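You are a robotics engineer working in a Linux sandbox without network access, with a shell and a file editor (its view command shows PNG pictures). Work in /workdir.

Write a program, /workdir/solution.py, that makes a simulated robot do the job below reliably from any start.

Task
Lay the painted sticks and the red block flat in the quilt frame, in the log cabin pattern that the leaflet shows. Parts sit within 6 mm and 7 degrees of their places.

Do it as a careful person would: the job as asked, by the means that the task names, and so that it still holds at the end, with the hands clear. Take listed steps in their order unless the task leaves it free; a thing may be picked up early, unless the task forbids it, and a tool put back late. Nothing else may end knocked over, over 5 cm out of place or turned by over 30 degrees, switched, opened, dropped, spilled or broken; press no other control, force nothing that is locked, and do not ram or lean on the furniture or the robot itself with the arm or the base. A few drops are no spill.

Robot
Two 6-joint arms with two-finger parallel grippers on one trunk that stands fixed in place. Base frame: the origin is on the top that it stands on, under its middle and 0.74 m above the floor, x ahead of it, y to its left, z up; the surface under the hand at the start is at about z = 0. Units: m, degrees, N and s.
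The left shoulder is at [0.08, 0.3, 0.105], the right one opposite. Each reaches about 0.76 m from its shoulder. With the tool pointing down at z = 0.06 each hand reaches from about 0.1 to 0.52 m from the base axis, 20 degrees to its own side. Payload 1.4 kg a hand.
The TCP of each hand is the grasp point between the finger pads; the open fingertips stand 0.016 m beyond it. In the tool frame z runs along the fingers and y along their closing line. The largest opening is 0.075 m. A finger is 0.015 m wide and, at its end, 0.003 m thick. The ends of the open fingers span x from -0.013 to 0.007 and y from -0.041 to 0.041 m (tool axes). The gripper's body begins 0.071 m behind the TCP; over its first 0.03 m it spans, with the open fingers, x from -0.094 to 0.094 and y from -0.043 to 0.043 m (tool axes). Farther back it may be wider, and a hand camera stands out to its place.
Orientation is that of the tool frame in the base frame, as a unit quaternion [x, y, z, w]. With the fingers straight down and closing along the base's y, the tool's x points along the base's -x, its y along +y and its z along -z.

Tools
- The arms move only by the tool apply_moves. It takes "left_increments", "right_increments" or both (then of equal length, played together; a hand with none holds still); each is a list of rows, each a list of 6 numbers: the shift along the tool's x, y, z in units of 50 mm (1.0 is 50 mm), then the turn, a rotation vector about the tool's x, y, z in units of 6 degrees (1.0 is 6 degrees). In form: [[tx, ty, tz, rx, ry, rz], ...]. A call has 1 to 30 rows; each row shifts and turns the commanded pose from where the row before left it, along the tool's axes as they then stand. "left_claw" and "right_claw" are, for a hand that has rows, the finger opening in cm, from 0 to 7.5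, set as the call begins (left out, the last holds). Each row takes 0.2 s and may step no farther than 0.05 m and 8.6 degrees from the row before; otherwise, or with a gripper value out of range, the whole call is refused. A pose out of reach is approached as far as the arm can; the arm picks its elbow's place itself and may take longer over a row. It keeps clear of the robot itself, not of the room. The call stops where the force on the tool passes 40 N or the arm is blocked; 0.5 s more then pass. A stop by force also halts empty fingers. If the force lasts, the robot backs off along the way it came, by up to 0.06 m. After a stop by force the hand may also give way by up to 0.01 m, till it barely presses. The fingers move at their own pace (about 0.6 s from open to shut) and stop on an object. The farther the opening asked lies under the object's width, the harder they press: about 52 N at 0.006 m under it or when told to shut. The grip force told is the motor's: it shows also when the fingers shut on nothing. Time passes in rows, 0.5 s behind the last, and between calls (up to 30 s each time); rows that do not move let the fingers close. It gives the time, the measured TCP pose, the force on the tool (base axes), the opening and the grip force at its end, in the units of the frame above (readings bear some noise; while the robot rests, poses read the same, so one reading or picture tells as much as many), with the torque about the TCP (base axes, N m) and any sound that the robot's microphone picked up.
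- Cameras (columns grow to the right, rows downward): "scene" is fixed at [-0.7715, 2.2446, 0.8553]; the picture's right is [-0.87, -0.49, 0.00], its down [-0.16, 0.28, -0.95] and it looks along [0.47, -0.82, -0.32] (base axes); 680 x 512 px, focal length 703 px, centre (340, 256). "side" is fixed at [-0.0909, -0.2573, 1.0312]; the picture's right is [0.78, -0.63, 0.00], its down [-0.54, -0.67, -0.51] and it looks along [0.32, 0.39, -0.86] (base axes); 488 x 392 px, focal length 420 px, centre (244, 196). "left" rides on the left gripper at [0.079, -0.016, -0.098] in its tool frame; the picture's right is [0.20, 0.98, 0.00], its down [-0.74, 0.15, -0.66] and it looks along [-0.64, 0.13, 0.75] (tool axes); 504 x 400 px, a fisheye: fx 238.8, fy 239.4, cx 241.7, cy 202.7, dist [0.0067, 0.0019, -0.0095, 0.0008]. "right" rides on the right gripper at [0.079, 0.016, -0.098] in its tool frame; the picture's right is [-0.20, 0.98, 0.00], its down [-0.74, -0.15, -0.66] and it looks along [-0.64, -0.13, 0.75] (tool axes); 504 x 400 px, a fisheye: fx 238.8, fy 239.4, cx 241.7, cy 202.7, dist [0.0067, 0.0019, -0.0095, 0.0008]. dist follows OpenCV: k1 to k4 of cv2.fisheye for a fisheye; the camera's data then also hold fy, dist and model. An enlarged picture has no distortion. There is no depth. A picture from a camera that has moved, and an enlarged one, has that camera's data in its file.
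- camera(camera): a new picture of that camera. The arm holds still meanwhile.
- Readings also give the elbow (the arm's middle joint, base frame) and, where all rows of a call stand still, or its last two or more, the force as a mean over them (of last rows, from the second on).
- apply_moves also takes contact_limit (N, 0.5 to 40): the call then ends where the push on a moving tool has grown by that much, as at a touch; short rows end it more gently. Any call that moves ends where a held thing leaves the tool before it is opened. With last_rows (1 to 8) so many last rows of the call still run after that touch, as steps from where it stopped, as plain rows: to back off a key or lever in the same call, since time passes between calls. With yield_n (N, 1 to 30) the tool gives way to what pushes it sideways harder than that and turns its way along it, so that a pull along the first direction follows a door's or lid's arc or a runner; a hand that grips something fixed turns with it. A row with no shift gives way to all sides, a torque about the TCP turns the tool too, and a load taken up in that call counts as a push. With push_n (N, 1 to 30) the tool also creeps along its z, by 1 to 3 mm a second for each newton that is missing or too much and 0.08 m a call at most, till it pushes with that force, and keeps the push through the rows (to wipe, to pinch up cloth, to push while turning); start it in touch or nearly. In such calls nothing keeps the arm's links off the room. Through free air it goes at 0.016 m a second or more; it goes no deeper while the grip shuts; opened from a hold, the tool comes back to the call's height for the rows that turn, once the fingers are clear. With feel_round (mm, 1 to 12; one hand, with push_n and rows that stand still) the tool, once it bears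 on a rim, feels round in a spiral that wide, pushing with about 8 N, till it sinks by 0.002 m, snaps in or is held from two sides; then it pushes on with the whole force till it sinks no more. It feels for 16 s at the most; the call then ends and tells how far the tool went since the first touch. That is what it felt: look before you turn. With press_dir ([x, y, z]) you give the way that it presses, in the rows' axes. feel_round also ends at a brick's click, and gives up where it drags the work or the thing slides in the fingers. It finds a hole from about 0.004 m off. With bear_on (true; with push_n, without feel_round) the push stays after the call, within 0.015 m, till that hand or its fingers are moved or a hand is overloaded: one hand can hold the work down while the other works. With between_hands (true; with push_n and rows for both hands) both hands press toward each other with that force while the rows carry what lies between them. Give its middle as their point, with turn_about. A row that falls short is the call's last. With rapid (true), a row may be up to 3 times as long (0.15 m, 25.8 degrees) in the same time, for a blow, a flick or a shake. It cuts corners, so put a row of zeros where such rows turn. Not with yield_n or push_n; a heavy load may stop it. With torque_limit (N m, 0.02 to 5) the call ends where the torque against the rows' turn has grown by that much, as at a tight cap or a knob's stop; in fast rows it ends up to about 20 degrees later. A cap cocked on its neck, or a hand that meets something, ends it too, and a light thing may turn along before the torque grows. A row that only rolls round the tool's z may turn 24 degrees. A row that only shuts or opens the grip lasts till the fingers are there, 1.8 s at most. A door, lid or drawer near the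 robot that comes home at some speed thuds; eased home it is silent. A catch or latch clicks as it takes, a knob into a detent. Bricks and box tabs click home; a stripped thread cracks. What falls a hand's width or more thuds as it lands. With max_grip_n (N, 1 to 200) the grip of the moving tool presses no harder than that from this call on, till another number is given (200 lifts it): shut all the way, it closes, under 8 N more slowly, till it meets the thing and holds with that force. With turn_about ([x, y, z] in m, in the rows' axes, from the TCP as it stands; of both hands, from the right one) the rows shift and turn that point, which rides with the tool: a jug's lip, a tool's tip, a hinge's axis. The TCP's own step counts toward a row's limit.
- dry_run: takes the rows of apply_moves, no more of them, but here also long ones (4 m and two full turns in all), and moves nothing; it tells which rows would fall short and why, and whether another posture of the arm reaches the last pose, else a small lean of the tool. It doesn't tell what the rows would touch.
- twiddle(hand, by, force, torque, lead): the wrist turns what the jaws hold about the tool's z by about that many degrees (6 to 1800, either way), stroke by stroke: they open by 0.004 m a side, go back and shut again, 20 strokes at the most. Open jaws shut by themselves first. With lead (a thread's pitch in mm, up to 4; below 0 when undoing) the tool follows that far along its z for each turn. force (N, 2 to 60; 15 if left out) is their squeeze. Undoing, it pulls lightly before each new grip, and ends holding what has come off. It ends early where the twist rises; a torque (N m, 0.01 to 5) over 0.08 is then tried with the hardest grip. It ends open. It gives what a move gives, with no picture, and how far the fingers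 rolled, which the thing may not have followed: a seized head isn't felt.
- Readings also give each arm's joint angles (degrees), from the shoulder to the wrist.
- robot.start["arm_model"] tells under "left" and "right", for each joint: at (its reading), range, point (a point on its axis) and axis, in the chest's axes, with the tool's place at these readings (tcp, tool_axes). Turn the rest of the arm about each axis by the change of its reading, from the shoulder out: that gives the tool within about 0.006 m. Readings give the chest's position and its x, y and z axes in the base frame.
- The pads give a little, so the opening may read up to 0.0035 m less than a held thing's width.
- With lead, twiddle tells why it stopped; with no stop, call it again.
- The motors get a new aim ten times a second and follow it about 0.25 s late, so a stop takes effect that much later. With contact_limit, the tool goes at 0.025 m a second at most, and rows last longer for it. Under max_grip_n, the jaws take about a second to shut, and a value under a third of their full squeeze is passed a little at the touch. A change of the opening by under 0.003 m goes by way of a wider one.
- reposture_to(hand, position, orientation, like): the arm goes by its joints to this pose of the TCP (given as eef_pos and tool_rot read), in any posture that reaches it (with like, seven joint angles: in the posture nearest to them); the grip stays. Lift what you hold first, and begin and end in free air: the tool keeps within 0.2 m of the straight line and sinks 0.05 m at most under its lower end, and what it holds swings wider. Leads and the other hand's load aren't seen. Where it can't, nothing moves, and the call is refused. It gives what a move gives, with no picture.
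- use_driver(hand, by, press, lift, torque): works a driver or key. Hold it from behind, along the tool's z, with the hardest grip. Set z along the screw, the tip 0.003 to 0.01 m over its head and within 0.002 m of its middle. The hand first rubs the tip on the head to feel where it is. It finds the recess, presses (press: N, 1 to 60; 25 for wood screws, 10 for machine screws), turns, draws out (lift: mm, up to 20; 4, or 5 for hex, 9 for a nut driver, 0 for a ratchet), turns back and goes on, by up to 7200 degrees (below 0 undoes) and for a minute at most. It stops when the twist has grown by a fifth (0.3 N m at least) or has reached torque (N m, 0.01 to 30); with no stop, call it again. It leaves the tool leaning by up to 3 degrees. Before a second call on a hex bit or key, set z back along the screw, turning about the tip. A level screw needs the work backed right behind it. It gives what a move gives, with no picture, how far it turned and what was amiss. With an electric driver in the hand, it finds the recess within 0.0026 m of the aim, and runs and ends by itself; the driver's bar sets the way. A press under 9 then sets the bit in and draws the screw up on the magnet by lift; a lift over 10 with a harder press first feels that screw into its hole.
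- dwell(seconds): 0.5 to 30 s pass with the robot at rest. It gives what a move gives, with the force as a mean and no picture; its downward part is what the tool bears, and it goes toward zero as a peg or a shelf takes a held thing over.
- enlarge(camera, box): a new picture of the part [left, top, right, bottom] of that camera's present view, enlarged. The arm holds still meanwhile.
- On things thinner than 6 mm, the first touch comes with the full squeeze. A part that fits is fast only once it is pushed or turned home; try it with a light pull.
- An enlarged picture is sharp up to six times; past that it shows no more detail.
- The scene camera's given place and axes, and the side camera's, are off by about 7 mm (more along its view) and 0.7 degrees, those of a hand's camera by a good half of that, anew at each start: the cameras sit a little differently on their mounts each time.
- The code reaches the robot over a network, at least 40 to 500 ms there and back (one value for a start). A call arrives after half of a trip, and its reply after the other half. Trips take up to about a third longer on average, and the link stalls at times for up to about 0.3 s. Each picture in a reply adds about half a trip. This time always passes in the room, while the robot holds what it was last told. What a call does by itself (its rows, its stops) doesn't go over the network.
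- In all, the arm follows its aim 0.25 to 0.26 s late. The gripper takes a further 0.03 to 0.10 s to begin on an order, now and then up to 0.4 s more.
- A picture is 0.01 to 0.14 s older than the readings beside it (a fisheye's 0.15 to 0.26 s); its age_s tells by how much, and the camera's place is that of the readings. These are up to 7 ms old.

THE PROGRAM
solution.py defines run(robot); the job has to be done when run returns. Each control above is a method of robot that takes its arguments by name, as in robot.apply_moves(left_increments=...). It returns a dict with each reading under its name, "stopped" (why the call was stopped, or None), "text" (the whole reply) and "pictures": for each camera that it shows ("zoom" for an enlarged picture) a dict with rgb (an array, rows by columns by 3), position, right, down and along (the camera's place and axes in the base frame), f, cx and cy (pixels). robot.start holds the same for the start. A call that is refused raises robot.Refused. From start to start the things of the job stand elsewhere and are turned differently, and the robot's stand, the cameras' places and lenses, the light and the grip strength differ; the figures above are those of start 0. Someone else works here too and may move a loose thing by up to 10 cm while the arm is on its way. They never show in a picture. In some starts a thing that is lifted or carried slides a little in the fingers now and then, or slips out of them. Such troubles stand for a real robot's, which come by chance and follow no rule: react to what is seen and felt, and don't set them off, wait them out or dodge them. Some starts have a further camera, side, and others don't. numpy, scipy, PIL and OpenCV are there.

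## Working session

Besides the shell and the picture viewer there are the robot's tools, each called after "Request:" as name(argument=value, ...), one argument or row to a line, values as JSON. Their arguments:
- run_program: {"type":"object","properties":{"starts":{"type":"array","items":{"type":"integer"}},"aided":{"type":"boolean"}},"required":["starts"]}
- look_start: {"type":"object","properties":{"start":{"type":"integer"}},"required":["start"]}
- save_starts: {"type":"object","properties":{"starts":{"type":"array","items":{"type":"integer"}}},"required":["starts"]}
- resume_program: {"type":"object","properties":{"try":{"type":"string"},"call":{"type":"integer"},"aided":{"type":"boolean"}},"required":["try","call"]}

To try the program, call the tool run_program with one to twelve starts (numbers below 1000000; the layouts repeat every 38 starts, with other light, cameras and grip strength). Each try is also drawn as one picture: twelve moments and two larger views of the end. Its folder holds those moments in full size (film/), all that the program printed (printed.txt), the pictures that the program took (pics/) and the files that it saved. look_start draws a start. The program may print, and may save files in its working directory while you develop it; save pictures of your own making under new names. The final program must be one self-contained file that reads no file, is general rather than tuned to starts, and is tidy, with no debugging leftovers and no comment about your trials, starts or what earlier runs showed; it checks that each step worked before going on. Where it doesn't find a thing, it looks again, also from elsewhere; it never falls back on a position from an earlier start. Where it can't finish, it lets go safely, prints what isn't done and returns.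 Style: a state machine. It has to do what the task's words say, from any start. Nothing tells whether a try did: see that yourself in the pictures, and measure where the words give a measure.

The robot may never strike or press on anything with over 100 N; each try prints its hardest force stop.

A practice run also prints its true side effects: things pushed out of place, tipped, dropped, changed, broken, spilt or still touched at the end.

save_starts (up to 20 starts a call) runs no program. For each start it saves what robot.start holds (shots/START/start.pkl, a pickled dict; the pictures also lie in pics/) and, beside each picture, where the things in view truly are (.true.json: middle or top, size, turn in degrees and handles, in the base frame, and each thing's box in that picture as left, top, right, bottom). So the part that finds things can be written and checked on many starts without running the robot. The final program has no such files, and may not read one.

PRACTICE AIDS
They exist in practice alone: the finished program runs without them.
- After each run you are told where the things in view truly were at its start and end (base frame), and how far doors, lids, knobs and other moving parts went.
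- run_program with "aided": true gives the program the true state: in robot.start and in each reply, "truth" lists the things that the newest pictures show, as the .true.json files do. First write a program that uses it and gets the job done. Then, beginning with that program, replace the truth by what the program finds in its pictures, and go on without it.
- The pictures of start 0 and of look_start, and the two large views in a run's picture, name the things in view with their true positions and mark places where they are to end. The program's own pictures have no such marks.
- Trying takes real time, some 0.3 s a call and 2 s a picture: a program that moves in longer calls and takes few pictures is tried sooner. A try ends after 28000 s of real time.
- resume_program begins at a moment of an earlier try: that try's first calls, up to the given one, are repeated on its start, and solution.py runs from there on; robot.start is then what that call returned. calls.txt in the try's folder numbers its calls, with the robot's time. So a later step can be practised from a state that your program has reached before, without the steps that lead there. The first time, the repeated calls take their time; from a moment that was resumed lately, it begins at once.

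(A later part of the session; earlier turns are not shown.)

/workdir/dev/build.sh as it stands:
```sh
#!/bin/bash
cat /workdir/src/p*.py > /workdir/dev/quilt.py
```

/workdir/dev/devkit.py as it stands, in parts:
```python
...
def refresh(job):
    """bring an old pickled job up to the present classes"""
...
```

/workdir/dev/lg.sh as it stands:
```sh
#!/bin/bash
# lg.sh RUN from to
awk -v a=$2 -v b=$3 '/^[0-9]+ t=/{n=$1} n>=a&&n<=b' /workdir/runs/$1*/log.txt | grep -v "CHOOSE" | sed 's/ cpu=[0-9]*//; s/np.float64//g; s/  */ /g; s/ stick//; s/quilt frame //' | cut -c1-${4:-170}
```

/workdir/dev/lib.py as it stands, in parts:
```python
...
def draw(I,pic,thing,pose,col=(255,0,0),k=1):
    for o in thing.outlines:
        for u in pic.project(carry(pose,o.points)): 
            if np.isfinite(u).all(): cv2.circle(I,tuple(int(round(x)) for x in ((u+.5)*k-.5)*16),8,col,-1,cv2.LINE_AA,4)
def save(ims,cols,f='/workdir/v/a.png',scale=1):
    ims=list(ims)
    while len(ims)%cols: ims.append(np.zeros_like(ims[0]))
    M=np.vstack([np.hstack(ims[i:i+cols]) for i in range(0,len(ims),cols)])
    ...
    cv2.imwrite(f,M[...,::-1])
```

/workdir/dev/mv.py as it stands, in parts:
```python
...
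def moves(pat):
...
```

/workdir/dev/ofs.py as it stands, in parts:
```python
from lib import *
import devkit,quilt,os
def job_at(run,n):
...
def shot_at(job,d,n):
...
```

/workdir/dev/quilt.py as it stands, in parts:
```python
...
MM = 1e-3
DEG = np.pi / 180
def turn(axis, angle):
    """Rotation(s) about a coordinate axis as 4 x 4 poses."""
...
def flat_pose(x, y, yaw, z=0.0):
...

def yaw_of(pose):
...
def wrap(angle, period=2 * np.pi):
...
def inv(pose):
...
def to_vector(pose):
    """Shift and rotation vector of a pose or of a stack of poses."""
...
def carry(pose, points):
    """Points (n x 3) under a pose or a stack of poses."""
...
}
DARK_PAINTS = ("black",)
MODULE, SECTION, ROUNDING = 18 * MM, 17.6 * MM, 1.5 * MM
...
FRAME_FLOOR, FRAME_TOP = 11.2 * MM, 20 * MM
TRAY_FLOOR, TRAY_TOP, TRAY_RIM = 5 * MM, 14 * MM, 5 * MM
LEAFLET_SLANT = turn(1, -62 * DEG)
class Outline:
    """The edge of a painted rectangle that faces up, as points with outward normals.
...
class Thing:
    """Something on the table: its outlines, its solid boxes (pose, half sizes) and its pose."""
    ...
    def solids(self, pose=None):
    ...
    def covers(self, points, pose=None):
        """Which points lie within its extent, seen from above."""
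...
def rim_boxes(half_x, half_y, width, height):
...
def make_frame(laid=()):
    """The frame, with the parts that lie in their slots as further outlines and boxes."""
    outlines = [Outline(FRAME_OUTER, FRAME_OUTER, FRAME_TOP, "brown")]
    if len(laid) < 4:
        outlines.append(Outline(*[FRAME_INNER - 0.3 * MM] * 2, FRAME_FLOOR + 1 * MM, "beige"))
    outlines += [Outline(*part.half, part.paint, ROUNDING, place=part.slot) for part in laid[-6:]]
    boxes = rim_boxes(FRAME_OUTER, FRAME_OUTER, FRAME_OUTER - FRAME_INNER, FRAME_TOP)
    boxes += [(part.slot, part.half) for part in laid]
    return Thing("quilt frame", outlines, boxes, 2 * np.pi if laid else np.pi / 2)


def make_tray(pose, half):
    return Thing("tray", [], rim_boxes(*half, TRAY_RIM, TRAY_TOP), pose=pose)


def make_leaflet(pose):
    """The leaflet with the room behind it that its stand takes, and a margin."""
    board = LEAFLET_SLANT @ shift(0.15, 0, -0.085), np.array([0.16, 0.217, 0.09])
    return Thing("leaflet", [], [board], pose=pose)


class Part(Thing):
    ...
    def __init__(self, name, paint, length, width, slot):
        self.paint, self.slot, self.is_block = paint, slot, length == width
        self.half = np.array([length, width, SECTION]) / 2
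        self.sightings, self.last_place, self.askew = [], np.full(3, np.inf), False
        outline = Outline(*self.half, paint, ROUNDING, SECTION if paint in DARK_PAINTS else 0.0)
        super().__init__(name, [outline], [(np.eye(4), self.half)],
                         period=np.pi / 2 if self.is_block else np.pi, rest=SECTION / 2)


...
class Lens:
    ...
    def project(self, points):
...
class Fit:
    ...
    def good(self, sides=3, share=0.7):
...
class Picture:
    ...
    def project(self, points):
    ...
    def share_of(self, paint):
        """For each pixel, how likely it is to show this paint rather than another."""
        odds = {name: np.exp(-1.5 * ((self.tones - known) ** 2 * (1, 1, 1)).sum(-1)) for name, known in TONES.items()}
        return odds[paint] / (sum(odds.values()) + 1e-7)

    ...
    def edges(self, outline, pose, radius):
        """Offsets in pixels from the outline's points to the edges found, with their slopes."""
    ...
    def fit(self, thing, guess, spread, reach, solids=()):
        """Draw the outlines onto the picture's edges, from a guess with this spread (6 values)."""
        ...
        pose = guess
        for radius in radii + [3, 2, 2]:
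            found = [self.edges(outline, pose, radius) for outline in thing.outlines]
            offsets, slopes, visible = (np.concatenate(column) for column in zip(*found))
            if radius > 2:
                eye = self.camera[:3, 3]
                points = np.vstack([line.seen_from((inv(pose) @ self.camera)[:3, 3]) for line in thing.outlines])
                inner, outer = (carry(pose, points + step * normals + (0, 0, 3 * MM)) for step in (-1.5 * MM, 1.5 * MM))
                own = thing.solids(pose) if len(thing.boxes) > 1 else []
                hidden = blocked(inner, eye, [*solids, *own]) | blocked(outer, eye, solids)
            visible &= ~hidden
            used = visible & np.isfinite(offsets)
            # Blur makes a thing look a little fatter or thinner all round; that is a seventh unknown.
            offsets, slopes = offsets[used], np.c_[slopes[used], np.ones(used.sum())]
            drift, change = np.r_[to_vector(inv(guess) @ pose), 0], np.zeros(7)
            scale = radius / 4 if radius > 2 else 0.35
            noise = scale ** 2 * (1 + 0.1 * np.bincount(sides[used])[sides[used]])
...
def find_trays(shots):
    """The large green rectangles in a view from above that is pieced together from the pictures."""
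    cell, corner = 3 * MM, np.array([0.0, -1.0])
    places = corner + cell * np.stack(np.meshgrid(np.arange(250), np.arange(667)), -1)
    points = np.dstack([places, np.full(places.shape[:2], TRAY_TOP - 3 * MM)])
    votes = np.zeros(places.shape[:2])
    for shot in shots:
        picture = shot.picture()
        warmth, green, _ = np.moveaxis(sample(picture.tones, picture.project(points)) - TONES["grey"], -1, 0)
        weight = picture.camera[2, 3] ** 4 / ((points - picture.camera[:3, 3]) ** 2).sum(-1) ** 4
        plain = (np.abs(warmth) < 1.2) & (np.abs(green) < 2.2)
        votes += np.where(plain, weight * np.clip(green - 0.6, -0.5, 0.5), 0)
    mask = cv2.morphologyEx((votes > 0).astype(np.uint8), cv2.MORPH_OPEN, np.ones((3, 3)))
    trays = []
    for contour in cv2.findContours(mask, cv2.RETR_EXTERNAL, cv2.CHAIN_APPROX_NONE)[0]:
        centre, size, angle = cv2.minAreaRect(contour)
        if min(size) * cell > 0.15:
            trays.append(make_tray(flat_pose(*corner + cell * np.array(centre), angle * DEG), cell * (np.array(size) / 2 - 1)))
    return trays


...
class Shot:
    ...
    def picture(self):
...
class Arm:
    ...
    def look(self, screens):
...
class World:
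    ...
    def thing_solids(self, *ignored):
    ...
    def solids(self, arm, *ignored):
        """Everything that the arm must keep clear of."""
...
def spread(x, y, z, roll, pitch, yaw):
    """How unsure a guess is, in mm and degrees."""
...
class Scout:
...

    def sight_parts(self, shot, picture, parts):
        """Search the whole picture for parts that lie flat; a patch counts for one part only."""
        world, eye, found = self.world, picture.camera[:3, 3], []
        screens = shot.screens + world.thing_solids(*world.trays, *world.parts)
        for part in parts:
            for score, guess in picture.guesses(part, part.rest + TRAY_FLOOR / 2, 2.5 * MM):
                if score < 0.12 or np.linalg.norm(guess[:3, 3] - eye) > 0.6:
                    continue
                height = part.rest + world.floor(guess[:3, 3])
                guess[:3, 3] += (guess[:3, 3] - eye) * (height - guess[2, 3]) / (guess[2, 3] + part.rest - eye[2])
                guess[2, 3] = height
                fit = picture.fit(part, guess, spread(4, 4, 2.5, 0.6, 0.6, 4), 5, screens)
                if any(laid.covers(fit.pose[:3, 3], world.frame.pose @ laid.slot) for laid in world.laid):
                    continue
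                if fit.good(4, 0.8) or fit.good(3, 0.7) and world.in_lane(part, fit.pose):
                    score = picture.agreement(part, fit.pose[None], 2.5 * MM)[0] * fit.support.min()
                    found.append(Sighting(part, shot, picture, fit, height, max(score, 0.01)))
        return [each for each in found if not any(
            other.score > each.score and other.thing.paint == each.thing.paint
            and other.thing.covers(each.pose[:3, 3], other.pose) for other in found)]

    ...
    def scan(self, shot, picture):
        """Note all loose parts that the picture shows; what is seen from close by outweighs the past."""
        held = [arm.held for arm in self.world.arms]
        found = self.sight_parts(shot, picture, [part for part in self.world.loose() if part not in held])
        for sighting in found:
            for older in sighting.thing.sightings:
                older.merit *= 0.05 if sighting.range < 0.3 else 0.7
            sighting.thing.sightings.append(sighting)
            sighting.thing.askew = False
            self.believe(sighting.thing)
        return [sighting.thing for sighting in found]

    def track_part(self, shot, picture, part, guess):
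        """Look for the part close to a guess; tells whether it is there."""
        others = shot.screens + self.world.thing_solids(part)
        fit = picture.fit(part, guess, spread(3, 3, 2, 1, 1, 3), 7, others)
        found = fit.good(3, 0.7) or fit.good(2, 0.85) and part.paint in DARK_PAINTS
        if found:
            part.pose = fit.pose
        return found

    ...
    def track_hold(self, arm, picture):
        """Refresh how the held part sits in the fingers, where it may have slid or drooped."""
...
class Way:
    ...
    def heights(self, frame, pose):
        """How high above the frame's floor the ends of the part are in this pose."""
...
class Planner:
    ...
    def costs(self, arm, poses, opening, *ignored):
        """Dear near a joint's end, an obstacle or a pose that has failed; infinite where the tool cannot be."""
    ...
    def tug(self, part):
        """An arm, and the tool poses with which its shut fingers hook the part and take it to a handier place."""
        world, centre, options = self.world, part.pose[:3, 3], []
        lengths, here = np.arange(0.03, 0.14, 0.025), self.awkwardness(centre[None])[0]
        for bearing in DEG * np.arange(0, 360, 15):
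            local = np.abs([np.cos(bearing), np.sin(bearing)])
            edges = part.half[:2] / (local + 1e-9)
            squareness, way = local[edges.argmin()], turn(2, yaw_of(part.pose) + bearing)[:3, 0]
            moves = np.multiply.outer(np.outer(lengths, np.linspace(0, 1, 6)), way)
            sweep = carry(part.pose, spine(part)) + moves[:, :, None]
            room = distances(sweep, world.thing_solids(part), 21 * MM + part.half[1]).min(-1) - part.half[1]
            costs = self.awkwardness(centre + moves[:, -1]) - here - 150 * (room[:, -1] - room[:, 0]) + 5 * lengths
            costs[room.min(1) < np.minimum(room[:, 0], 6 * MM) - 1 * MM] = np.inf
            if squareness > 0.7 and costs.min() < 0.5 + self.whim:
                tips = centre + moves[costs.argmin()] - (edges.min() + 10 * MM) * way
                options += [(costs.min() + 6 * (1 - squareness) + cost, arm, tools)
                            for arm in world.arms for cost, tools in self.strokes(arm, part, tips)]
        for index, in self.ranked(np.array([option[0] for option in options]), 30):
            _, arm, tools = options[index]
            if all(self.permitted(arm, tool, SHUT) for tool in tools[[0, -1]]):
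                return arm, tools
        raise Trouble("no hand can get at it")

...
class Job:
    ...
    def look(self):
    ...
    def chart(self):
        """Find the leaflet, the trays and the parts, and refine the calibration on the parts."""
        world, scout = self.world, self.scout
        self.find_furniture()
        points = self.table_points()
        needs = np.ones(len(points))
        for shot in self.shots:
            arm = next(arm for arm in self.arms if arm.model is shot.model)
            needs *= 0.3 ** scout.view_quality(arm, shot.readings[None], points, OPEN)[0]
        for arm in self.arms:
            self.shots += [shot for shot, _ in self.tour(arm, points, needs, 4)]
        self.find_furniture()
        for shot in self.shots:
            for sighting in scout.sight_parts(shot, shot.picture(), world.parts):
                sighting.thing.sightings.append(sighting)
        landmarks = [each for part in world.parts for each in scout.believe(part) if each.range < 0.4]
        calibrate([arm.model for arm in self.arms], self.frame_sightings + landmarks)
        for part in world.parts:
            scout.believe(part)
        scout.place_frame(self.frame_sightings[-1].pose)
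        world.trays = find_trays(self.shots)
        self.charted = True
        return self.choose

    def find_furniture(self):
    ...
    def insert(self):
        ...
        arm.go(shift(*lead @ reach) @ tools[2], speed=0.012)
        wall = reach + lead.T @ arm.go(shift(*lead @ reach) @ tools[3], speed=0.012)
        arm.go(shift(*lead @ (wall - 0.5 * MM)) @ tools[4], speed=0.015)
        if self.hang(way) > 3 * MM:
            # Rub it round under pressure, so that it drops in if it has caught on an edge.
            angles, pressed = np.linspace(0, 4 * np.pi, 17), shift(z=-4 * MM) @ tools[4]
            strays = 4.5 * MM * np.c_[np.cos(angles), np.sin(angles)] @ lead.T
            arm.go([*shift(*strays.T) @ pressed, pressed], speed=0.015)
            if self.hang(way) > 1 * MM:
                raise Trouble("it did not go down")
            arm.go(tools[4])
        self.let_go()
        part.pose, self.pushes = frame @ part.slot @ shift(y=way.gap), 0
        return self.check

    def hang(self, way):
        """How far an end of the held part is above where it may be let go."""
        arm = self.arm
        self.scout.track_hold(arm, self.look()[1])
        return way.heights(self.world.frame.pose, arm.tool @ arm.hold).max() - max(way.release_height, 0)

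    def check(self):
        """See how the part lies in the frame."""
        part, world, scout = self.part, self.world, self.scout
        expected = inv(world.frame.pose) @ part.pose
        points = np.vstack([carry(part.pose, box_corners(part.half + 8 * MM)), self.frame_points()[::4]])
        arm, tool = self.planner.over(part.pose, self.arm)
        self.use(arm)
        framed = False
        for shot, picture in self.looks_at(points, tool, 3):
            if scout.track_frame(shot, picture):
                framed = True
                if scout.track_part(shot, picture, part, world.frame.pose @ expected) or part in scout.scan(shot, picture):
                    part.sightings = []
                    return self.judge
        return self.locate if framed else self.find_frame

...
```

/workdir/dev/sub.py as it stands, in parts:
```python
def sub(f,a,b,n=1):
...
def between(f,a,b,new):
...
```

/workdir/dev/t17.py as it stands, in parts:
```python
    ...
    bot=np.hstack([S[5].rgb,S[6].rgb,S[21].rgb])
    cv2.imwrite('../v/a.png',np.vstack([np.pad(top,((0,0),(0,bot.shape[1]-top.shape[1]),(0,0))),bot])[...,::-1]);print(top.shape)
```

```bash
cd /workdir; dev/lg.sh 027_start56 641 660 190 | head -30; ls runs/027_start56 runs/027_start56/film; python dev/show.py 1 027_56 1003 1039 987
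```

```text
641 t=1030 JUDGE long beige 
 offset [-1.1 0.5 0.4 -0.5 0.3 -0.6]
641 t=1030 SEARCH short beige 
 look 644 left tcp [255.3 114.5 209.8]
644 t=1034 CHECK short beige 
 look 647 left tcp [255.2 230.1 153.1]
 fit frame d [-0.1 0.1 -0.4 -0.1 0. -0.1] 24.8/27.1 0.95 str 0.3
 fit part short beige d [-0.5 0.2 0.4 -0.2 -0.4 0.3] vis [1. 1. 1. 1.] sup [1. 0. 1. 0.9] str 0.4
647 t=1038 JUDGE short beige 
 offset [-2.9 -0. 2.3 -0.1 -0.7 0.2]
647 t=1038 PLAN long purple 
 fingers 648 34.6 -> 34.9
 fingers 650 24.6 -> 24.6
651 t=1041 APPROACH long purple at [418.3 28.1 14.4] yaw -0 left direct grasp [-2.1 0. 14.4] z [0.13, 0.0, -0.99] open 35
 fingers 652 75.0 -> 74.6
 DEV 654 [-0.2 1.3 -1.8 0.6 -0.5 -0.5] q [-35.2 33.6 48.1 79.3 -4. -35.5]
 anchor 655 resync
 look 656 left tcp [420.5 25.3 117.1]
656 t=1047 GRASP long purple 
 fingers 657 34.6 -> 34.4
 go 660 settle miss [-0.1 0.7 -0.8] F [-3.4, 1.9, -0.2]
 go 661 settle miss [-0.2 -0.1 -0. ] F [1.0, -0.8, 1.8]
 fingers 662 0.0 -> 16.4
 look 664 left tcp [420.1 26.2 60.4]
 fit hold long purple d [ 0.9 0.2 0.2 -0.2 0. 0.1] 4.4/4.8 0.87 str 0.3
 fit hold long purple d [ 0.6 0.1 0.7 -0.3 0.1 0.1] 4.4/4.8 0.89 str 0.4
runs/027_start56:
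calls.txt
film
film.png
log.txt
moves.pkl
pics
printed.txt
solution.py
st

runs/027_start56/film:
00_0s.png
01_56s.png
02_101s.png
03_194s.png
04_330s.png
05_453s.png
06_696s.png
07_905s.png
08_1121s.png
09_1381s.png
10_1616s.png
11_1838s.png
```

View /workdir/v/a.png

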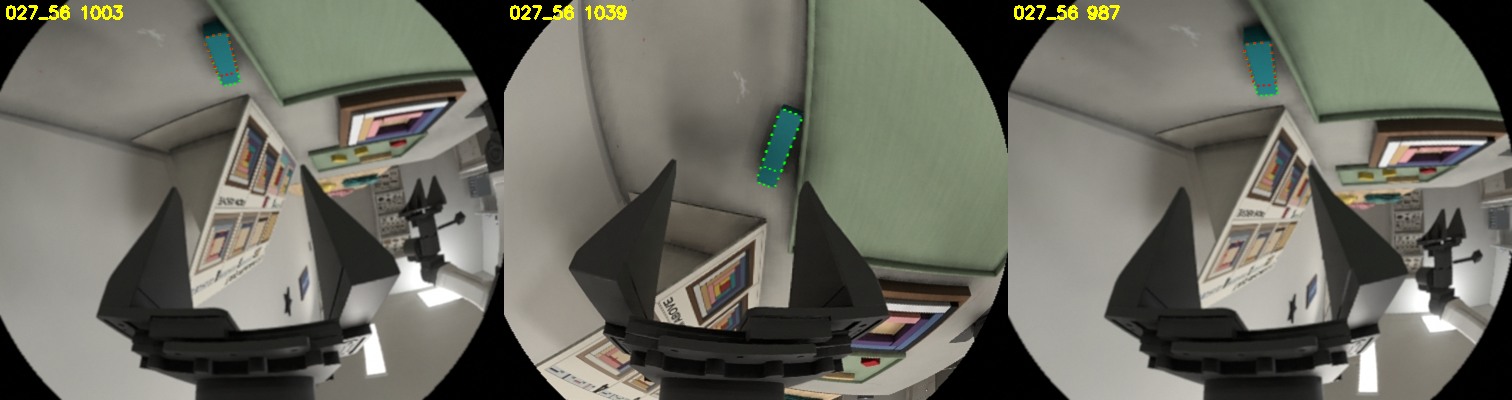

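```bash
cd /workdir/dev; cat t44.py; cat > t61.py <<'E'
from ofs import *
import sys
ims=[]
for a in sys.argv[1:]:
    run,n=a.split(':');n=int(n)
    job,d=job_at(run.replace('_','_start'),n);arm,sh,pic=shot_at(job,d,n)
    I=sh.rgb[...,::-1].copy()
    for t in job.world.trays+[job.world.leaflet]:
        for pose,half in t.solids():
            for sx in(-1,1):
                for sy in (-1,1):
                  for pts in ([(sx,u,1) for u in np.linspace(-1,1,60)],[(u,sy,1) for u in np.linspace(-1,1,60)]):
                    for u in pic.project(carry(pose,np.array(pts)*half)):
                        cv2.circle(I,tuple(int(x) for x in u.round()),0,(0,0,255),-1)
    print([(t.pose[:2,3]*1e3,yaw_of(t.pose)/DEG,t.boxes[1][1][1],t.boxes[0][1][1]) for t in job.world.trays])
    ims.append(I)
cv2.imwrite('../v/a.png',np.hstack(ims))
E
python t61.py 027_56:1003 027_56:1039 027_56:647
```

```text
from ofs import *
run=sys.argv[1];ims=[]
for n in map(int,sys.argv[2:]):
    job,d=job_at(run,n-1);arm,sh,pic=shot_at(job,d,n);I=sh.rgb.copy()
    for t in job.world.trays:
        hx,hy=t.boxes[1][1][1],t.boxes[0][1][1]
        draw(I,pic,Thing('t',[Outline(hx,hy,TRAY_TOP,'green')],[]),t.pose)
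    cv2.putText(I,str(n),(5,18),0,.55,(255,255,0),2);ims.append(I)
save(ims,3)
[(array([345., 584.]), np.float64(90.0), np.float64(0.14100000000000001), np.float64(0.159)), (array([348.1,  -0.1]), np.float64(89.43830108642578), np.float64(0.14162539672851562), np.float64(0.1646095962524414))]
[(array([345., 584.]), np.float64(90.0), np.float64(0.14100000000000001), np.float64(0.159)), (array([348.1,  -0.1]), np.float64(89.43830108642578), np.float64(0.14162539672851562), np.float64(0.1646095962524414))]
[(array([345., 584.]), np.float64(90.0), np.float64(0.14100000000000001), np.float64(0.159)), (array([348.1,  -0.1]), np.float64(89.43830108642578), np.float64(0.14162539672851562), np.float64(0.1646095962524414))]
```

View /workdir/v/a.png

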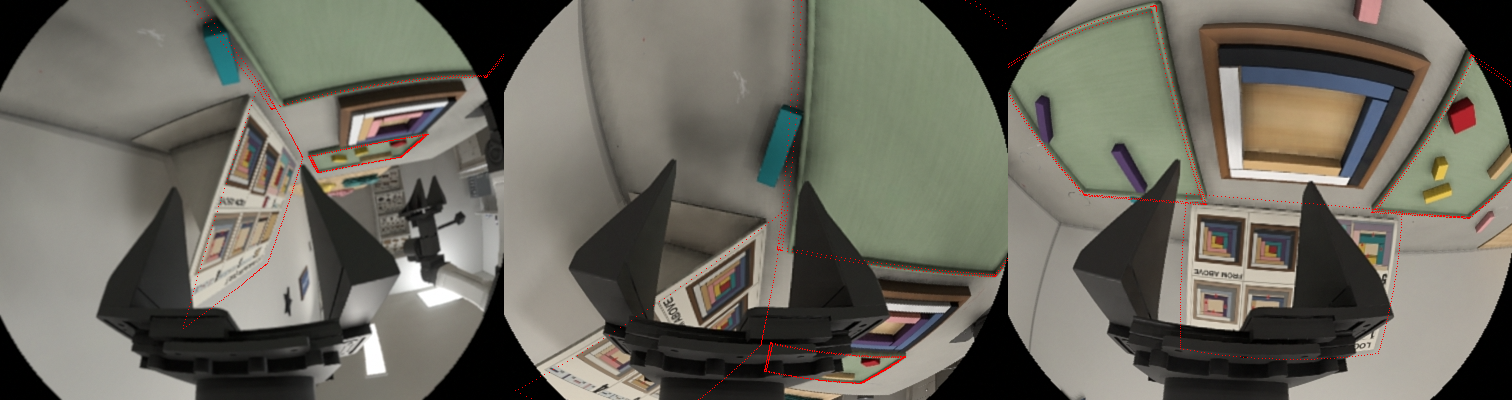

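```bash
cd /workdir; grep -h "leaflet \[" runs/02[07]_*/log.txt | sed 's/np.float64//g; s/array//g; s/[()]//g; s/  */ /g; s/frame.*//' | cut -c1-110 | sort | uniq | awk 'NR%2'; dev/lg.sh 027_start50 1082 1300 150 | grep -v "look\|fit \|anchor\|fingers [0-9]\|PLAN\|RECOVER\|DEV\|dry" | head -70
```

```text
 leaflet [500. 302.2] trays [[312., 581.], 141.0, 162.0, [319.4, 23.3], 160.0, 139.0] 
 leaflet [525. 200.] trays [[340.5, 485. ], 160.0, 138.0, [345., -94.], 159.0, 138.0] 
 leaflet [529.2 -93.3] trays [[293.6, 883.4], 101.0, 137.0, [339.8, 188.9], 138.0, 160.0, [ 344.3, -390.9], 13
 leaflet [529.2 231.1] trays [[346.5, 530. ], 160.0, 138.0, [342. , -50.5], 159.0, 140.0] 
 leaflet [529.2 297.8] trays [[356.7, 576.7], 161.0, 141.0, [355.5, -12.3], 172.0, 148.0] 
 leaflet [529.2 315.6] trays [[345., 584.], 159.0, 141.0, [348.1, -0.1], 165.0, 142.0] 
 leaflet [533.3 213.3] trays [[352.5, 534.5], 164.0, 143.0, [354. , -53.5], 159.0, 146.0] 
 leaflet [537.5 -26.7] trays [[349.5, 282.5], 160.0, 140.0, [ 348. , -293.5], 159.0, 140.0] 
 leaflet [537.5 191.1] trays [[349.5, 485. ], 160.0, 141.0, [348. , -95.5], 159.0, 136.0] 
 leaflet [537.5 302.2] trays [[346.7, 581.5], 162.0, 141.0, [349.6, 3.9], 140.0, 161.0] 
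 leaflet [541.7 240. ] trays [[354. , 486.5], 162.0, 140.0, [357., -94.], 159.0, 138.0] 
 leaflet [545.8 288.9] trays [[349.5, 582.5], 164.0, 140.0, [349.5, 3.5], 160.0, 140.0] 
1082 t=1755 JUDGE short pink 
 offset [ 1.2 1. -0.3 -0.1 0.3 0.1]
1087 t=1763 APPROACH long teal at [510.3 16.6 10.6] yaw 87 right RELAY grasp [-35.5 3.9 16.2] z [0.61, -0.25, -0.75] open 26
1094 t=1774 APPROACH long teal at [513.8 15.8 9.8] yaw 87 right RELAY grasp [-33.8 4.3 16.6] z [0.5, -0.27, -0.82] open 26
1098 t=1778 DRAG long teal at [513.8 16.6 9.4] yaw 87
 tug left move [515.9 62.4 511.1 -42.5] lean [12.7 12.7 12.7 12.7 16.5 20.4]
 go 1112 drag miss [ 1. -1.4 -0.7] F [-0.5, 0.3, 1.6]
 go 1113 drag miss [3.8 2.2 0.8] F [1.7, -0.3, -0.6]
1125 t=1836 APPROACH long teal at [512.3 -75.2 10.3] yaw 88 right RELAY grasp [16.1 3.9 16.2] z [0.61, -0.25, -0.75] open 26
1129 t=1844 GRASP long teal 
 go 1133 settle miss [ 0.6 -0.1 0.4] F [-5.1, -0.5, -0.6]
 go 1134 settle miss [2.9 1.3 9.3] F [-1.4, -0.5, 3.6]
 go 1135 settle miss [3.8 1. 9.1] F [0.7, -0.1, 4.0]
 go 1136 settle miss [4.6 0.1 7.7] F [-1.1, -0.4, 2.0]
 TROUBLE the fingers came down on something
1143 t=1864 APPROACH long teal at [511.4 -81.3 11. ] yaw 88 right RELAY grasp [-35.5 2. 17.3] z [0.61, -0.12, -0.78] open 35
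1150 t=1870 APPROACH long teal at [513. -81.2 10.1] yaw 85 right RELAY grasp [-35.5 3.9 16.2] z [0.61, -0.25, -0.75] open 26
1154 t=1875 DRAG long teal at [513.4 -81.2 9.5] yaw 85
 tug left move [517.1 -35.6 514.7 -65.5] lean [28.7 28.7 32. 32. 32. 32. ]
 go 1168 drag miss [-0.7 -1.5 0.1] F [-4.5, 5.3, 0.2]
 go 1169 drag miss [1.3 3. 1.4] F [-6.5, 7.5, 0.4]
1174 t=1918 DRAG long teal at [ 512.8 -100.3 9.2] yaw 86
 TROUBLE no hand can get at it
1175 t=1929 DRAG long teal at [ 512.8 -100.3 9.2] yaw 86
 TROUBLE no hand can get at it
1176 t=1939 LOCATE long teal 
 hunt 0.73 (array([502.4, -94.4, 17.4]), 'yaw 91 tilt 16') (array([521., -92., 9.]), -94.0, 0)
1191 t=1961 JUDGE long teal 
 offset [372.8 239.3 1.4 -14.7 5.2 -0.5]
1197 t=1976 APPROACH long teal at [502.4 -94.4 17.4] yaw 91 right RELAY grasp [23.7 2.5 11.6] z [0.13, -0.16, -0.98] open 30
1197 t=1976 GRASP long teal 
 go 1201 settle miss [ 1.4 -3.2 0.8] F [-5.1, -1.3, 0.1]
 go 1202 settle miss [ 0.6 -2.5 1.6] F [2.6, 0.1, 0.4]
 go 1203 settle miss [ 0.6 -2.8 0.2] F [2.9, 0.7, 2.1]
 go 1204 settle miss [-0.1 -3. 4.5] F [7.4, 1.2, 4.0]
 go 1205 settle miss [ 0.1 -2.5 4.4] F [9.4, 2.0, 5.9]
 go 1206 settle miss [ 0.2 -2.2 4.4] F [5.1, 1.6, 4.6]
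 TROUBLE the fingers came down on something
1209 t=1996 LOCATE long teal 
 hunt 0.69 (array([ 509.1, -100.9, 14. ]), 'yaw 83 tilt 37') (array([522., -91., 9.]), -94.0, 0)
1226 t=2024 JUDGE long teal 
 offset [379.6 245.7 -2. -36.7 2.3 -8.9]
1226 t=2024 DRAG long teal at [ 509.1 -100.9 14. ] yaw 83
 TROUBLE no hand can get at it
1227 t=2038 LOCATE long teal 
 hunt 0.71 (array([507. , -97.2, 13.6]), 'yaw 91 tilt 4') (array([522., -91., 9.]), -94.0, 0)
1243 t=2062 JUDGE long teal 
 offset [375.8 243.8 -2.2 -0.1 -0.6 -1.4]
1248 t=2076 APPROACH long teal at [507. -97.2 13.8] yaw 91 right RELAY grasp [-17.2 2.5 16.9] z [0.0, -0.16, -0.99] open 35
1255 t=2086 APPROACH long teal at [ 513.5 -103. 10.7] yaw 85 right RELAY grasp [-35.5 3.9 16.2] z [0.61, -0.25, -0.75] open 26
1260 t=2098 DRAG long teal at [ 513.6 -103.6 9.4] yaw 85
 tug right move [ 532.3 -105.2 427.7 -96.5] lean [16.1 14.6 14.6 14.6 14.6 14.6]
 go 1272 drag miss [-0.9 2.9 -0.2] F [1.8, 0.1, 1.9]
 go 1273 drag miss [17.1 -1.8 2.9] F [8.1, 1.7, 0.9]
END 1278 2138.0 laid 12 troubles 10
TRUTH n 15 worst mm/deg/tilt [420. 54. 90.]
```

```bash
cd /workdir/dev; cat sub.py; cat lib.py | head -30; cat > t62.py <<'E'
from ofs import *
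import sys
run=sys.argv[1]
job,d=job_at(run.replace('_','_start'),130)
ns=sorted(int(f.split('/l')[-1][:-5]) for f in glob.glob(d+'l*.shot'))
tr=[]
for t in job.world.trays:
    hx,hy=t.boxes[1][1][1],t.boxes[0][1][1];p=t.pose@turn(2,0 if hx>hy else np.pi/2)
    tr.append(Thing('t',[Outline(.16,.14,TRAY_TOP,'green',1*MM,TRAY_TOP)],rim_boxes(.16,.14,TRAY_RIM,TRAY_TOP),pose=p));print(p[:2,3]*1e3,yaw_of(p)/DEG,hx,hy)
for k,t in enumerate(tr):
  out=[]
  for n in ns[:140]:
    arm,sh,pic=shot_at(job,d,n)
    if np.linalg.norm(pic.camera[:3,3]-t.pose[:3,3])>.4: continue
    f=pic.fit(t,t.pose,spread(6,6,1,.3,.3,2),20,sh.screens+job.world.thing_solids(*job.world.trays))
    o=to_vector(inv(t.pose)@f.pose)*np.r_[[1e3]*3,[1/DEG]*3]
    if f.support.sum()>.5: out.append(f'{n} {arm.hand[0]} {o[[0,1,5]].round(1)} {f.visible.round(1)} {f.support.round(1)} {f.strain:.1f}')
  print('\n'.join(out[::max(1,len(out)//14)]));print()
E
python t62.py 027_50
```

```text
def sub(f,a,b,n=1):
    f='/workdir/'+(f if '/' in f else next('src/'+x for x in __import__('os').listdir('/workdir/src') if x.startswith('p'+f)))
    s=open(f).read();assert s.count(a)>=1,(f,a);open(f,'w').write(s.replace(a,b) if n==0 else s.replace(a,b,n))
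def between(f,a,b,new):
    f='/workdir/'+(f if '/' in f else next('src/'+x for x in __import__('os').listdir('/workdir/src') if x.startswith('p'+f)))
    s=open(f).read();i=s.index(a);j=s.index(b,i+1) if b else len(s);open(f,'w').write(s[:i]+new+s[j:])
import pickle,time,sys,json,glob
from quilt import *
np.set_printoptions(precision=2,suppress=True,linewidth=180)
U=np.r_[[1e3]*3,[1/DEG]*3]
def ld(s): return pickle.load(open(f'/workdir/runs/008_start{s}/log.pkl','rb'))
def shots_of(D,hands=('left','right')):
    M={h:ArmModel(D['start'],h) for h in hands};S=[]
    for l in D['log']:
        if 'pic' in l and l['h'] in hands:
            m=M[l['h']];s=Shot(m,l['pic']['rgb'],m.kinematics.read(l['r'],l['h']),np.sign(l['qs'][-1]-l['qs'][-2]),l['r'][l['h']+'_finger_gap'],[]);s.l=l;S.append(s)
    return M,S
def errs(m):
    e=m.errors;return ' '.join(str(x) for x in (e[:6]/DEG,e[6:12]*U,e[13:17]/DEG,e[18:24]/DEG,e[24:]*[1e3,1e3,1e3,1/DEG,1/DEG]))
def draw(I,pic,thing,pose,col=(255,0,0),k=1):
    for o in thing.outlines:
        for u in pic.project(carry(pose,o.points)): 
            if np.isfinite(u).all(): cv2.circle(I,tuple(int(round(x)) for x in ((u+.5)*k-.5)*16),8,col,-1,cv2.LINE_AA,4)
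def save(ims,cols,f='/workdir/v/a.png',scale=1):
    ims=list(ims)
    while len(ims)%cols: ims.append(np.zeros_like(ims[0]))
    M=np.vstack([np.hstack(ims[i:i+cols]) for i in range(0,len(ims),cols)])
    if scale!=1: M=cv2.resize(M,None,fx=scale,fy=scale,interpolation=cv2.INTER_AREA)
    cv2.imwrite(f,M[...,::-1])
```

```bash
cd /workdir/dev; sed -i 's/,130)/,400)/' t62.py; python t62.py 027_50; python t62.py 027_56 | tail -17
```

```text
[356.7 576.7] 178.89829254150388 0.1408868408203125 0.16130613327026366
[355.5 -12.3] 178.8308563232422 0.1481011848449707 0.17237164306640626
9 l [2.3 0.4 0. ] [0.  0.  0.7 0.7] [0.  0.  0.7 0.6] 0.2
86 l [-0.1  0.2  0.1] [0.  0.9 1.  0. ] [0.  0.6 0.9 0. ] 0.5
190 l [-1.   1.6  0.3] [0. 0. 0. 1.] [0.  0.  0.  0.9] 0.1
283 l [ 2.4 -2.6  0.1] [0.5 0.  0.  0.7] [0.3 0.  0.  0.6] 0.2
307 l [-0.   0.7  0. ] [0.  0.  0.  0.8] [0.  0.  0.  0.8] 0.0
327 l [ 2.8  2.3 -0.2] [0.5 0.  0.6 0.7] [0.5 0.  0.4 0.7] 1.5
368 l [ 0.  -3.4  0.6] [0.  0.  0.  0.6] [0.  0.  0.  0.6] 0.2
434 l [ 0.4 -7.4 -1.1] [0.5 0.  1.  0.1] [0.2 0.  0.9 0.1] 1.2
440 l [-0.3 -3.1  0.2] [1.  0.  0.9 0.7] [1.  0.  0.8 0.7] 1.0
446 l [ 0.7 -0.  -0. ] [0.3 0.9 0.8 0.4] [0.3 0.9 0.7 0.4] 2.0
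463 l [-1.9 -2.4  0.4] [0.  0.  0.3 0.9] [0.  0.  0.3 0.8] 0.4
625 l [ 1.8 -3.2 -0.1] [0.1 0.  0.  0.6] [0.1 0.  0.  0.6] 0.3
650 l [3.9 0.9 0.1] [0.  0.5 0.7 0.6] [0.  0.3 0.5 0.6] 0.1
700 l [-2.3  1.5  0. ] [0.  0.8 0.5 1. ] [0.  0.8 0.4 0.9] 1.9

15 l [ 15.  -11.2   0. ] [0.1 1.  0.4 0. ] [0.  1.  0.4 0. ] 0.8
44 r [13.5 -7.   0.7] [0.9 0.5 0.3 0.8] [0.6 0.2 0.3 0.8] 1.1
65 r [  5.9 -10.5  -0.8] [0.  0.  0.4 1. ] [0.  0.  0.4 0.9] 0.6
114 r [ 9.4 -9.3 -2.6] [0.  0.  0.7 0.6] [0.  0.  0.4 0.5] 1.0
136 r [-0.  -5.1  0.2] [0.  0.  0.  0.9] [0.  0.  0.  0.9] 0.1
149 r [ 4.8 -9.   2.3] [0.7 0.5 0.4 1. ] [0.3 0.4 0.2 0.9] 1.6
214 l [12.1 -7.7  0.2] [0.  0.5 0.4 0.7] [0.  0.4 0.4 0.7] 1.8
275 l [12.9  0.3 -0.5] [0.  0.  0.6 0.6] [0.  0.  0.5 0.4] 0.5
399 l [ 9.1 -4.2  0. ] [0.  0.1 0.4 0. ] [0.  0.1 0.4 0. ] 0.9
482 r [ 4.2  1.9 -0.1] [0.7 0.  0.  0.4] [0.6 0.  0.  0.4] 0.3
515 l [ 5.6 -5.7  0.2] [0.  0.5 0.7 0. ] [0.  0.5 0.7 0. ] 1.0
544 r [ 3.4 -8.4 -0.2] [0.  0.  0.1 1. ] [0.  0.  0.1 0.7] 0.2
594 l [ 6.  -4.7 -0.6] [0.  0.6 0.3 0. ] [0.  0.6 0.3 0. ] 1.0
692 l [ 5.5 -4.7 -1.5] [0.  0.7 0.5 0. ] [0.  0.7 0.5 0. ] 0.9


12 l [ 6.5 -3.5 -0.5] [0.6 0.9 0.  0. ] [0.4 0.8 0.  0. ] 0.7
38 r [2.2 1.  0.3] [0.  0.  0.6 1. ] [0.  0.  0.3 1. ] 0.3
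53 r [  0.  -29.3   0.4] [0.  0.  0.  0.9] [0.  0.  0.  0.6] 0.7
78 l [ 6.9 -3.3  0.4] [0.  0.  0.1 0.9] [0.  0.  0.1 0.8] 0.1
128 l [ 3.4 -2.2  0.1] [0.  0.6 0.4 0.6] [0.  0.6 0.2 0.5] 0.6
180 l [7.5 4.6 0.2] [0.1 0.6 0.  0.6] [0.1 0.4 0.  0.6] 2.1
231 l [ 4.5  0.  -0.8] [0.  0.  0.7 0. ] [0.  0.  0.6 0. ] 0.2
329 l [ 4.3  0.  -0.2] [0.  0.4 0.4 0. ] [0.  0.4 0.4 0. ] 0.3
365 r [ 4.9  0.3 -0.2] [0.  0.2 0.6 0. ] [0.  0.2 0.5 0. ] 0.5
414 l [ 3.1 -0.4 -0. ] [0.  0.6 0.5 0. ] [0.  0.6 0.5 0. ] 0.2
518 l [4.8 3.3 0.9] [0.1 0.7 0.  0.4] [0.1 0.3 0.  0.2] 2.2
622 r [-0.  -6.1  0.4] [0.  0.  0.  0.6] [0.  0.  0.  0.6] 0.2
656 l [ 3.8 -5.3 -0.6] [0.  0.5 0.9 0.6] [0.  0.5 0.5 0.2] 1.7
703 l [ 3.2 -1.5  0.1] [0.  1.  0.7 0.4] [0.  0.9 0.5 0.4] 0.5
805 l [-0.6  5.9 -0. ] [0.  0.6 0.1 0.5] [0.  0.1 0.1 0.4] 1.5
```

```bash
cd /workdir/dev; cat > t63.py <<'E'
from ofs import *
import sys
ims=[]
for a in sys.argv[1:]:
    run,n=a.split(':');n=int(n)
    job,d=job_at(run.replace('_','_start'),n);arm,sh,pic=shot_at(job,d,n)
    t=min(job.world.trays,key=lambda t:np.linalg.norm(t.pose[:3,3]-pic.camera[:3,3]))
    hx,hy=t.boxes[1][1][1],t.boxes[0][1][1];p=t.pose@turn(2,0 if hx>hy else np.pi/2)
    t=Thing('t',[Outline(.16,.14,TRAY_TOP,'green',1*MM,TRAY_TOP)],rim_boxes(.16,.14,TRAY_RIM,TRAY_TOP),pose=p)
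    f=pic.fit(t,t.pose,spread(6,6,1,.3,.3,2),20,sh.screens+job.world.thing_solids(*job.world.trays))
    k=2;I=cv2.resize(sh.rgb,None,fx=k,fy=k,interpolation=cv2.INTER_CUBIC)
    draw(I,pic,t,f.pose,(255,0,0),k);draw(I,pic,Thing('t',[Outline(.16,.14,0,'green')],[]),f.pose,(0,0,255),k)
    ims.append(I[:520,120:890])
save(ims,2)
E
python t63.py 027_56:1039 027_56:1003 027_50:1129 027_50:1098
```

```text
(no output)
```

View /workdir/v/a.png

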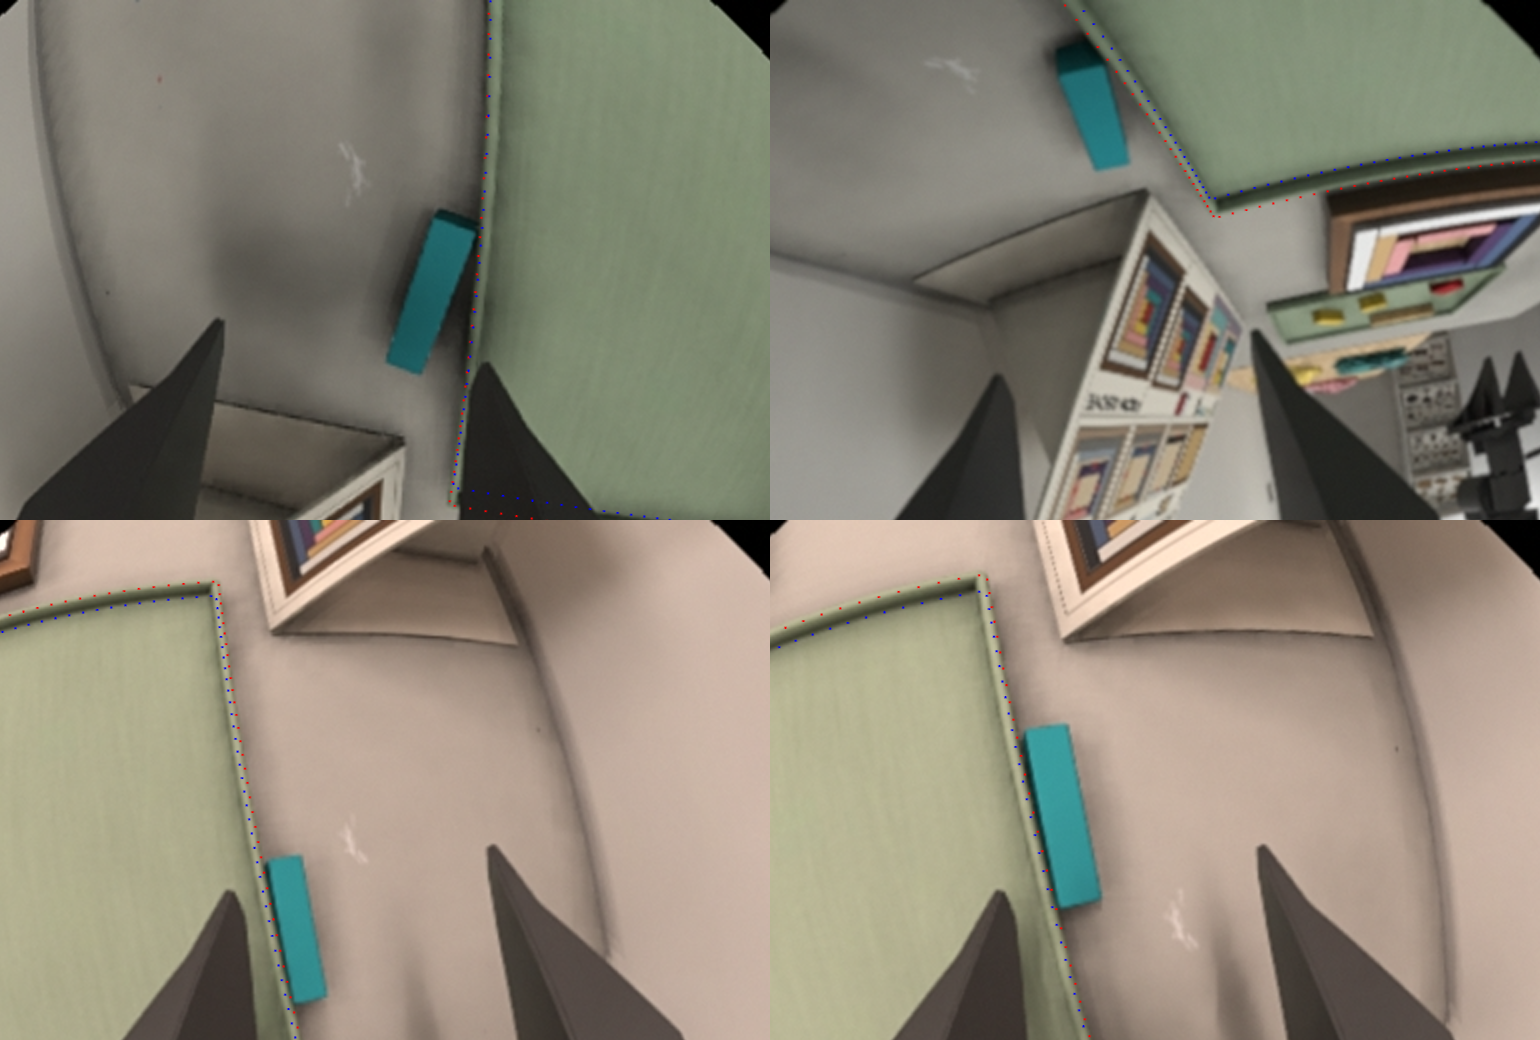

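```bash
cd /workdir/dev; cat > e6.py <<'E'
from sub import *
sub('30','TRAY_FLOOR, TRAY_TOP, TRAY_RIM = 5 * MM, 14 * MM, 5 * MM','TRAY_HALF = 160 * MM, 140 * MM\nTRAY_FLOOR, TRAY_TOP, TRAY_RIM = 5 * MM, 14 * MM, 5 * MM')
sub('30','DARK_PAINTS = ("black",)','DARK_PAINT, FLOOR_PAINT = "black", "beige"')
sub('30','FRAME_FLOOR + 1 * MM, "beige"','FRAME_FLOOR + 1 * MM, FLOOR_PAINT')
sub('30','paint in DARK_PAINTS','paint == DARK_PAINT')
sub('75','part.paint in DARK_PAINTS','part.paint == DARK_PAINT')
between('30','def make_tray','def make_leaflet','''def make_tray(pose):
    outline = Outline(*TRAY_HALF, TRAY_TOP, "green", 1 * MM, TRAY_TOP)
    return Thing("tray", [outline], rim_boxes(*TRAY_HALF, TRAY_RIM, TRAY_TOP), pose=pose)


''')
between('40','        if min(size) * cell > 0.15:','    return trays','''        if np.abs(cell * np.sort(size)[::-1] / 2 - TRAY_HALF).max() < 30 * MM:
            trays.append(make_tray(flat_pose(*corner + cell * np.array(centre), DEG * (angle + 90 * np.argmax(size)))))
''')
sub('40','own = thing.solids(pose) if len(thing.boxes) > 1 else []','own = thing.solids(pose) if len(thing.boxes) > 1 and not thing.outlines[0].depth else []')
sub('40',' * (1, 1, 1)','')
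sub('75','''    def sight_parts(self''','''    def track_trays(self, shot, picture):
        """Refresh the poses of the trays that are close by."""
        for tray in self.world.trays:
            if np.linalg.norm(tray.pose[:3, 3] - picture.camera[:3, 3]) < 0.36:
                others = shot.screens + self.world.thing_solids(*self.world.trays)
                fit = picture.fit(tray, tray.pose, spread(3, 3, 0.6, 0.2, 0.2, 0.7), 10, others)
                if fit.good(1, 0.65) and np.linalg.norm(fit.pose[:2, 3] - tray.pose[:2, 3]) < 15 * MM:
                    tray.pose = flat_pose(*fit.pose[:2, 3], yaw_of(fit.pose))

    def sight_parts(self''')
sub('75','''                if any(laid.covers(fit.pose[:3, 3], world.frame.pose @ laid.slot) for laid in world.laid):
                    continue
''','''                if any(laid.covers(fit.pose[:3, 3], world.frame.pose @ laid.slot) for laid in world.laid):
                    continue
                if part.paint == FLOOR_PAINT and world.frame.covers(fit.pose[:3, 3]):
                    continue
''')
sub('75','''        held = [arm.held for arm in self.world.arms]
        found = self.sight''','''        self.track_trays(shot, picture)
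        held = [arm.held for arm in self.world.arms]
        found = self.sight''')
sub('90','''        world.trays = find_trays(self.shots)
''','''        world.trays = find_trays(self.shots)
        for shot in self.shots:
            scout.track_trays(shot, shot.picture())
''')
sub('90','if self.hang(way) > 1 * MM:','if self.hang(way) > (1 if part.is_block else 7) * MM:')
between('90','    def hang(self','    def check','''    def hang(self, way):
        """How far the held part is above where it may be let go; the block may have turned in the fingers."""
        arm = self.arm
        if self.part.is_block:
            self.scout.track_hold(arm, self.look()[1])
        return way.heights(self.world.frame.pose, arm.tool @ arm.hold).max() - max(way.release_height, 0)

''')
between('80','            local = np.abs([np.cos','            moves =','''            local, way = turn(2, bearing)[:2, 0], turn(2, yaw_of(part.pose) + bearing)[:3, 0]
            face, squareness = np.abs(local).argmax(), np.abs(local).max()
            start = np.clip(-local * part.half[face] / squareness, SECTION / 2 - part.half[:2], part.half[:2] - SECTION / 2)
            start[face] = -np.sign(local[face]) * (part.half[face] + 10 * MM)
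''')
sub('80','''            if squareness > 0.7 and costs.min() < 0.5 + self.whim:
                tips = centre + moves[costs.argmin()] - (edges.min() + 10 * MM) * way
''','''            if costs.min() < 0.5 + self.whim:
                tips = centre + moves[costs.argmin()] + turn(2, yaw_of(part.pose))[:3, :2] @ start
''')
E
python e6.py; ./build.sh; cat > t64.py <<'E'
from ofs import *
import sys
for run in sys.argv[1:]:
    job,d=job_at(run.replace('_','_start'),400);devkit.refresh(job);w=job.world
    w.trays=find_trays(job.shots);print(run,[(t.pose[:2,3]*1e3).round().tolist()+[round(yaw_of(t.pose)/DEG)] for t in w.trays])
    for p in w.parts: p.pose=None
    for s in job.shots: job.scout.track_trays(s,s.picture())
    print('  ->',[(t.pose[:2,3]*1e3).round().tolist()+[round(yaw_of(t.pose)/DEG)] for t in w.trays])
    ns=sorted(int(f.split('/l')[-1][:-5]) for f in glob.glob(d+'l*.shot'));H=[]
    for n in ns[40:]:
        arm,sh,pic=shot_at(job,d,n);job.scout.track_trays(sh,pic);H.append([np.r_[t.pose[:2,3]*1e3,wrap(yaw_of(t.pose),np.pi)/DEG] for t in w.trays])
    H=np.array(H);print('  mean',H.mean(0).round(1).tolist(),'std',H.std(0).round(1).tolist(),'ptp',np.ptp(H,axis=0).round().tolist())
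E
for s in 50 56 45 47 52 76; do python t64.py 027_$s > /tmp/o$s & done; wait; cat /tmp/o{50,56,45,47,52,76}; nproc
```

```text
027_50 [[357.0, 577.0, 179], [356.0, -12.0, 179]]
  -> [[358.0, 575.0, 179], [344.0, -3.0, 179]]
  mean [[354.0, 578.4, -1.1], [344.5, -4.8, -1.2]] std [[4.1, 2.4, 0.3], [1.7, 4.0, 0.3]] ptp [[13.0, 11.0, 1.0], [11.0, 18.0, 2.0]]
027_56 [[345.0, 584.0, 180], [348.0, -0.0, 179]]
  -> [[344.0, 583.0, 180], [340.0, 2.0, 180]]
  mean [[346.4, 584.0, -0.2], [342.8, 1.8, -0.4]] std [[2.6, 2.0, 0.2], [2.4, 3.5, 0.4]] ptp [[9.0, 9.0, 1.0], [11.0, 17.0, 2.0]]
027_45 [[340.0, 189.0, 1], [344.0, -391.0, 1]]
  -> [[337.0, 188.0, 1], [344.0, -391.0, 1]]
  mean [[339.0, 188.3, 0.6], [345.4, -394.7, 0.7]] std [[1.9, 2.7, 0.6], [2.1, 3.7, 0.4]] ptp [[7.0, 17.0, 2.0], [11.0, 17.0, 3.0]]
027_47 [[350.0, 380.0, 180], [342.0, -222.0, 179]]
  -> [[348.0, 379.0, 179], [340.0, -223.0, 179]]
  mean [[349.4, 381.7, -0.7], [339.9, -226.1, -1.3]] std [[2.4, 2.2, 0.5], [2.3, 4.6, 0.5]] ptp [[10.0, 10.0, 2.0], [9.0, 15.0, 3.0]]
027_52 [[348.0, 385.0, 0], [348.0, -194.0, 180]]
  -> [[345.0, 384.0, -1], [347.0, -193.0, -180]]
  mean [[349.0, 386.8, 0.4], [348.9, -195.4, -0.1]] std [[3.4, 2.8, 0.8], [3.6, 3.5, 0.3]] ptp [[17.0, 13.0, 4.0], [13.0, 18.0, 2.0]]
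027_76 [[350.0, 582.0, 180], [350.0, 4.0, 180]]
  -> [[352.0, 584.0, 180], [350.0, 2.0, -180]]
  mean [[350.5, 585.2, -0.5], [349.6, 1.9, 0.0]] std [[2.2, 3.6, 0.6], [1.6, 2.7, 0.8]] ptp [[10.0, 14.0, 3.0], [8.0, 14.0, 4.0]]
2
```

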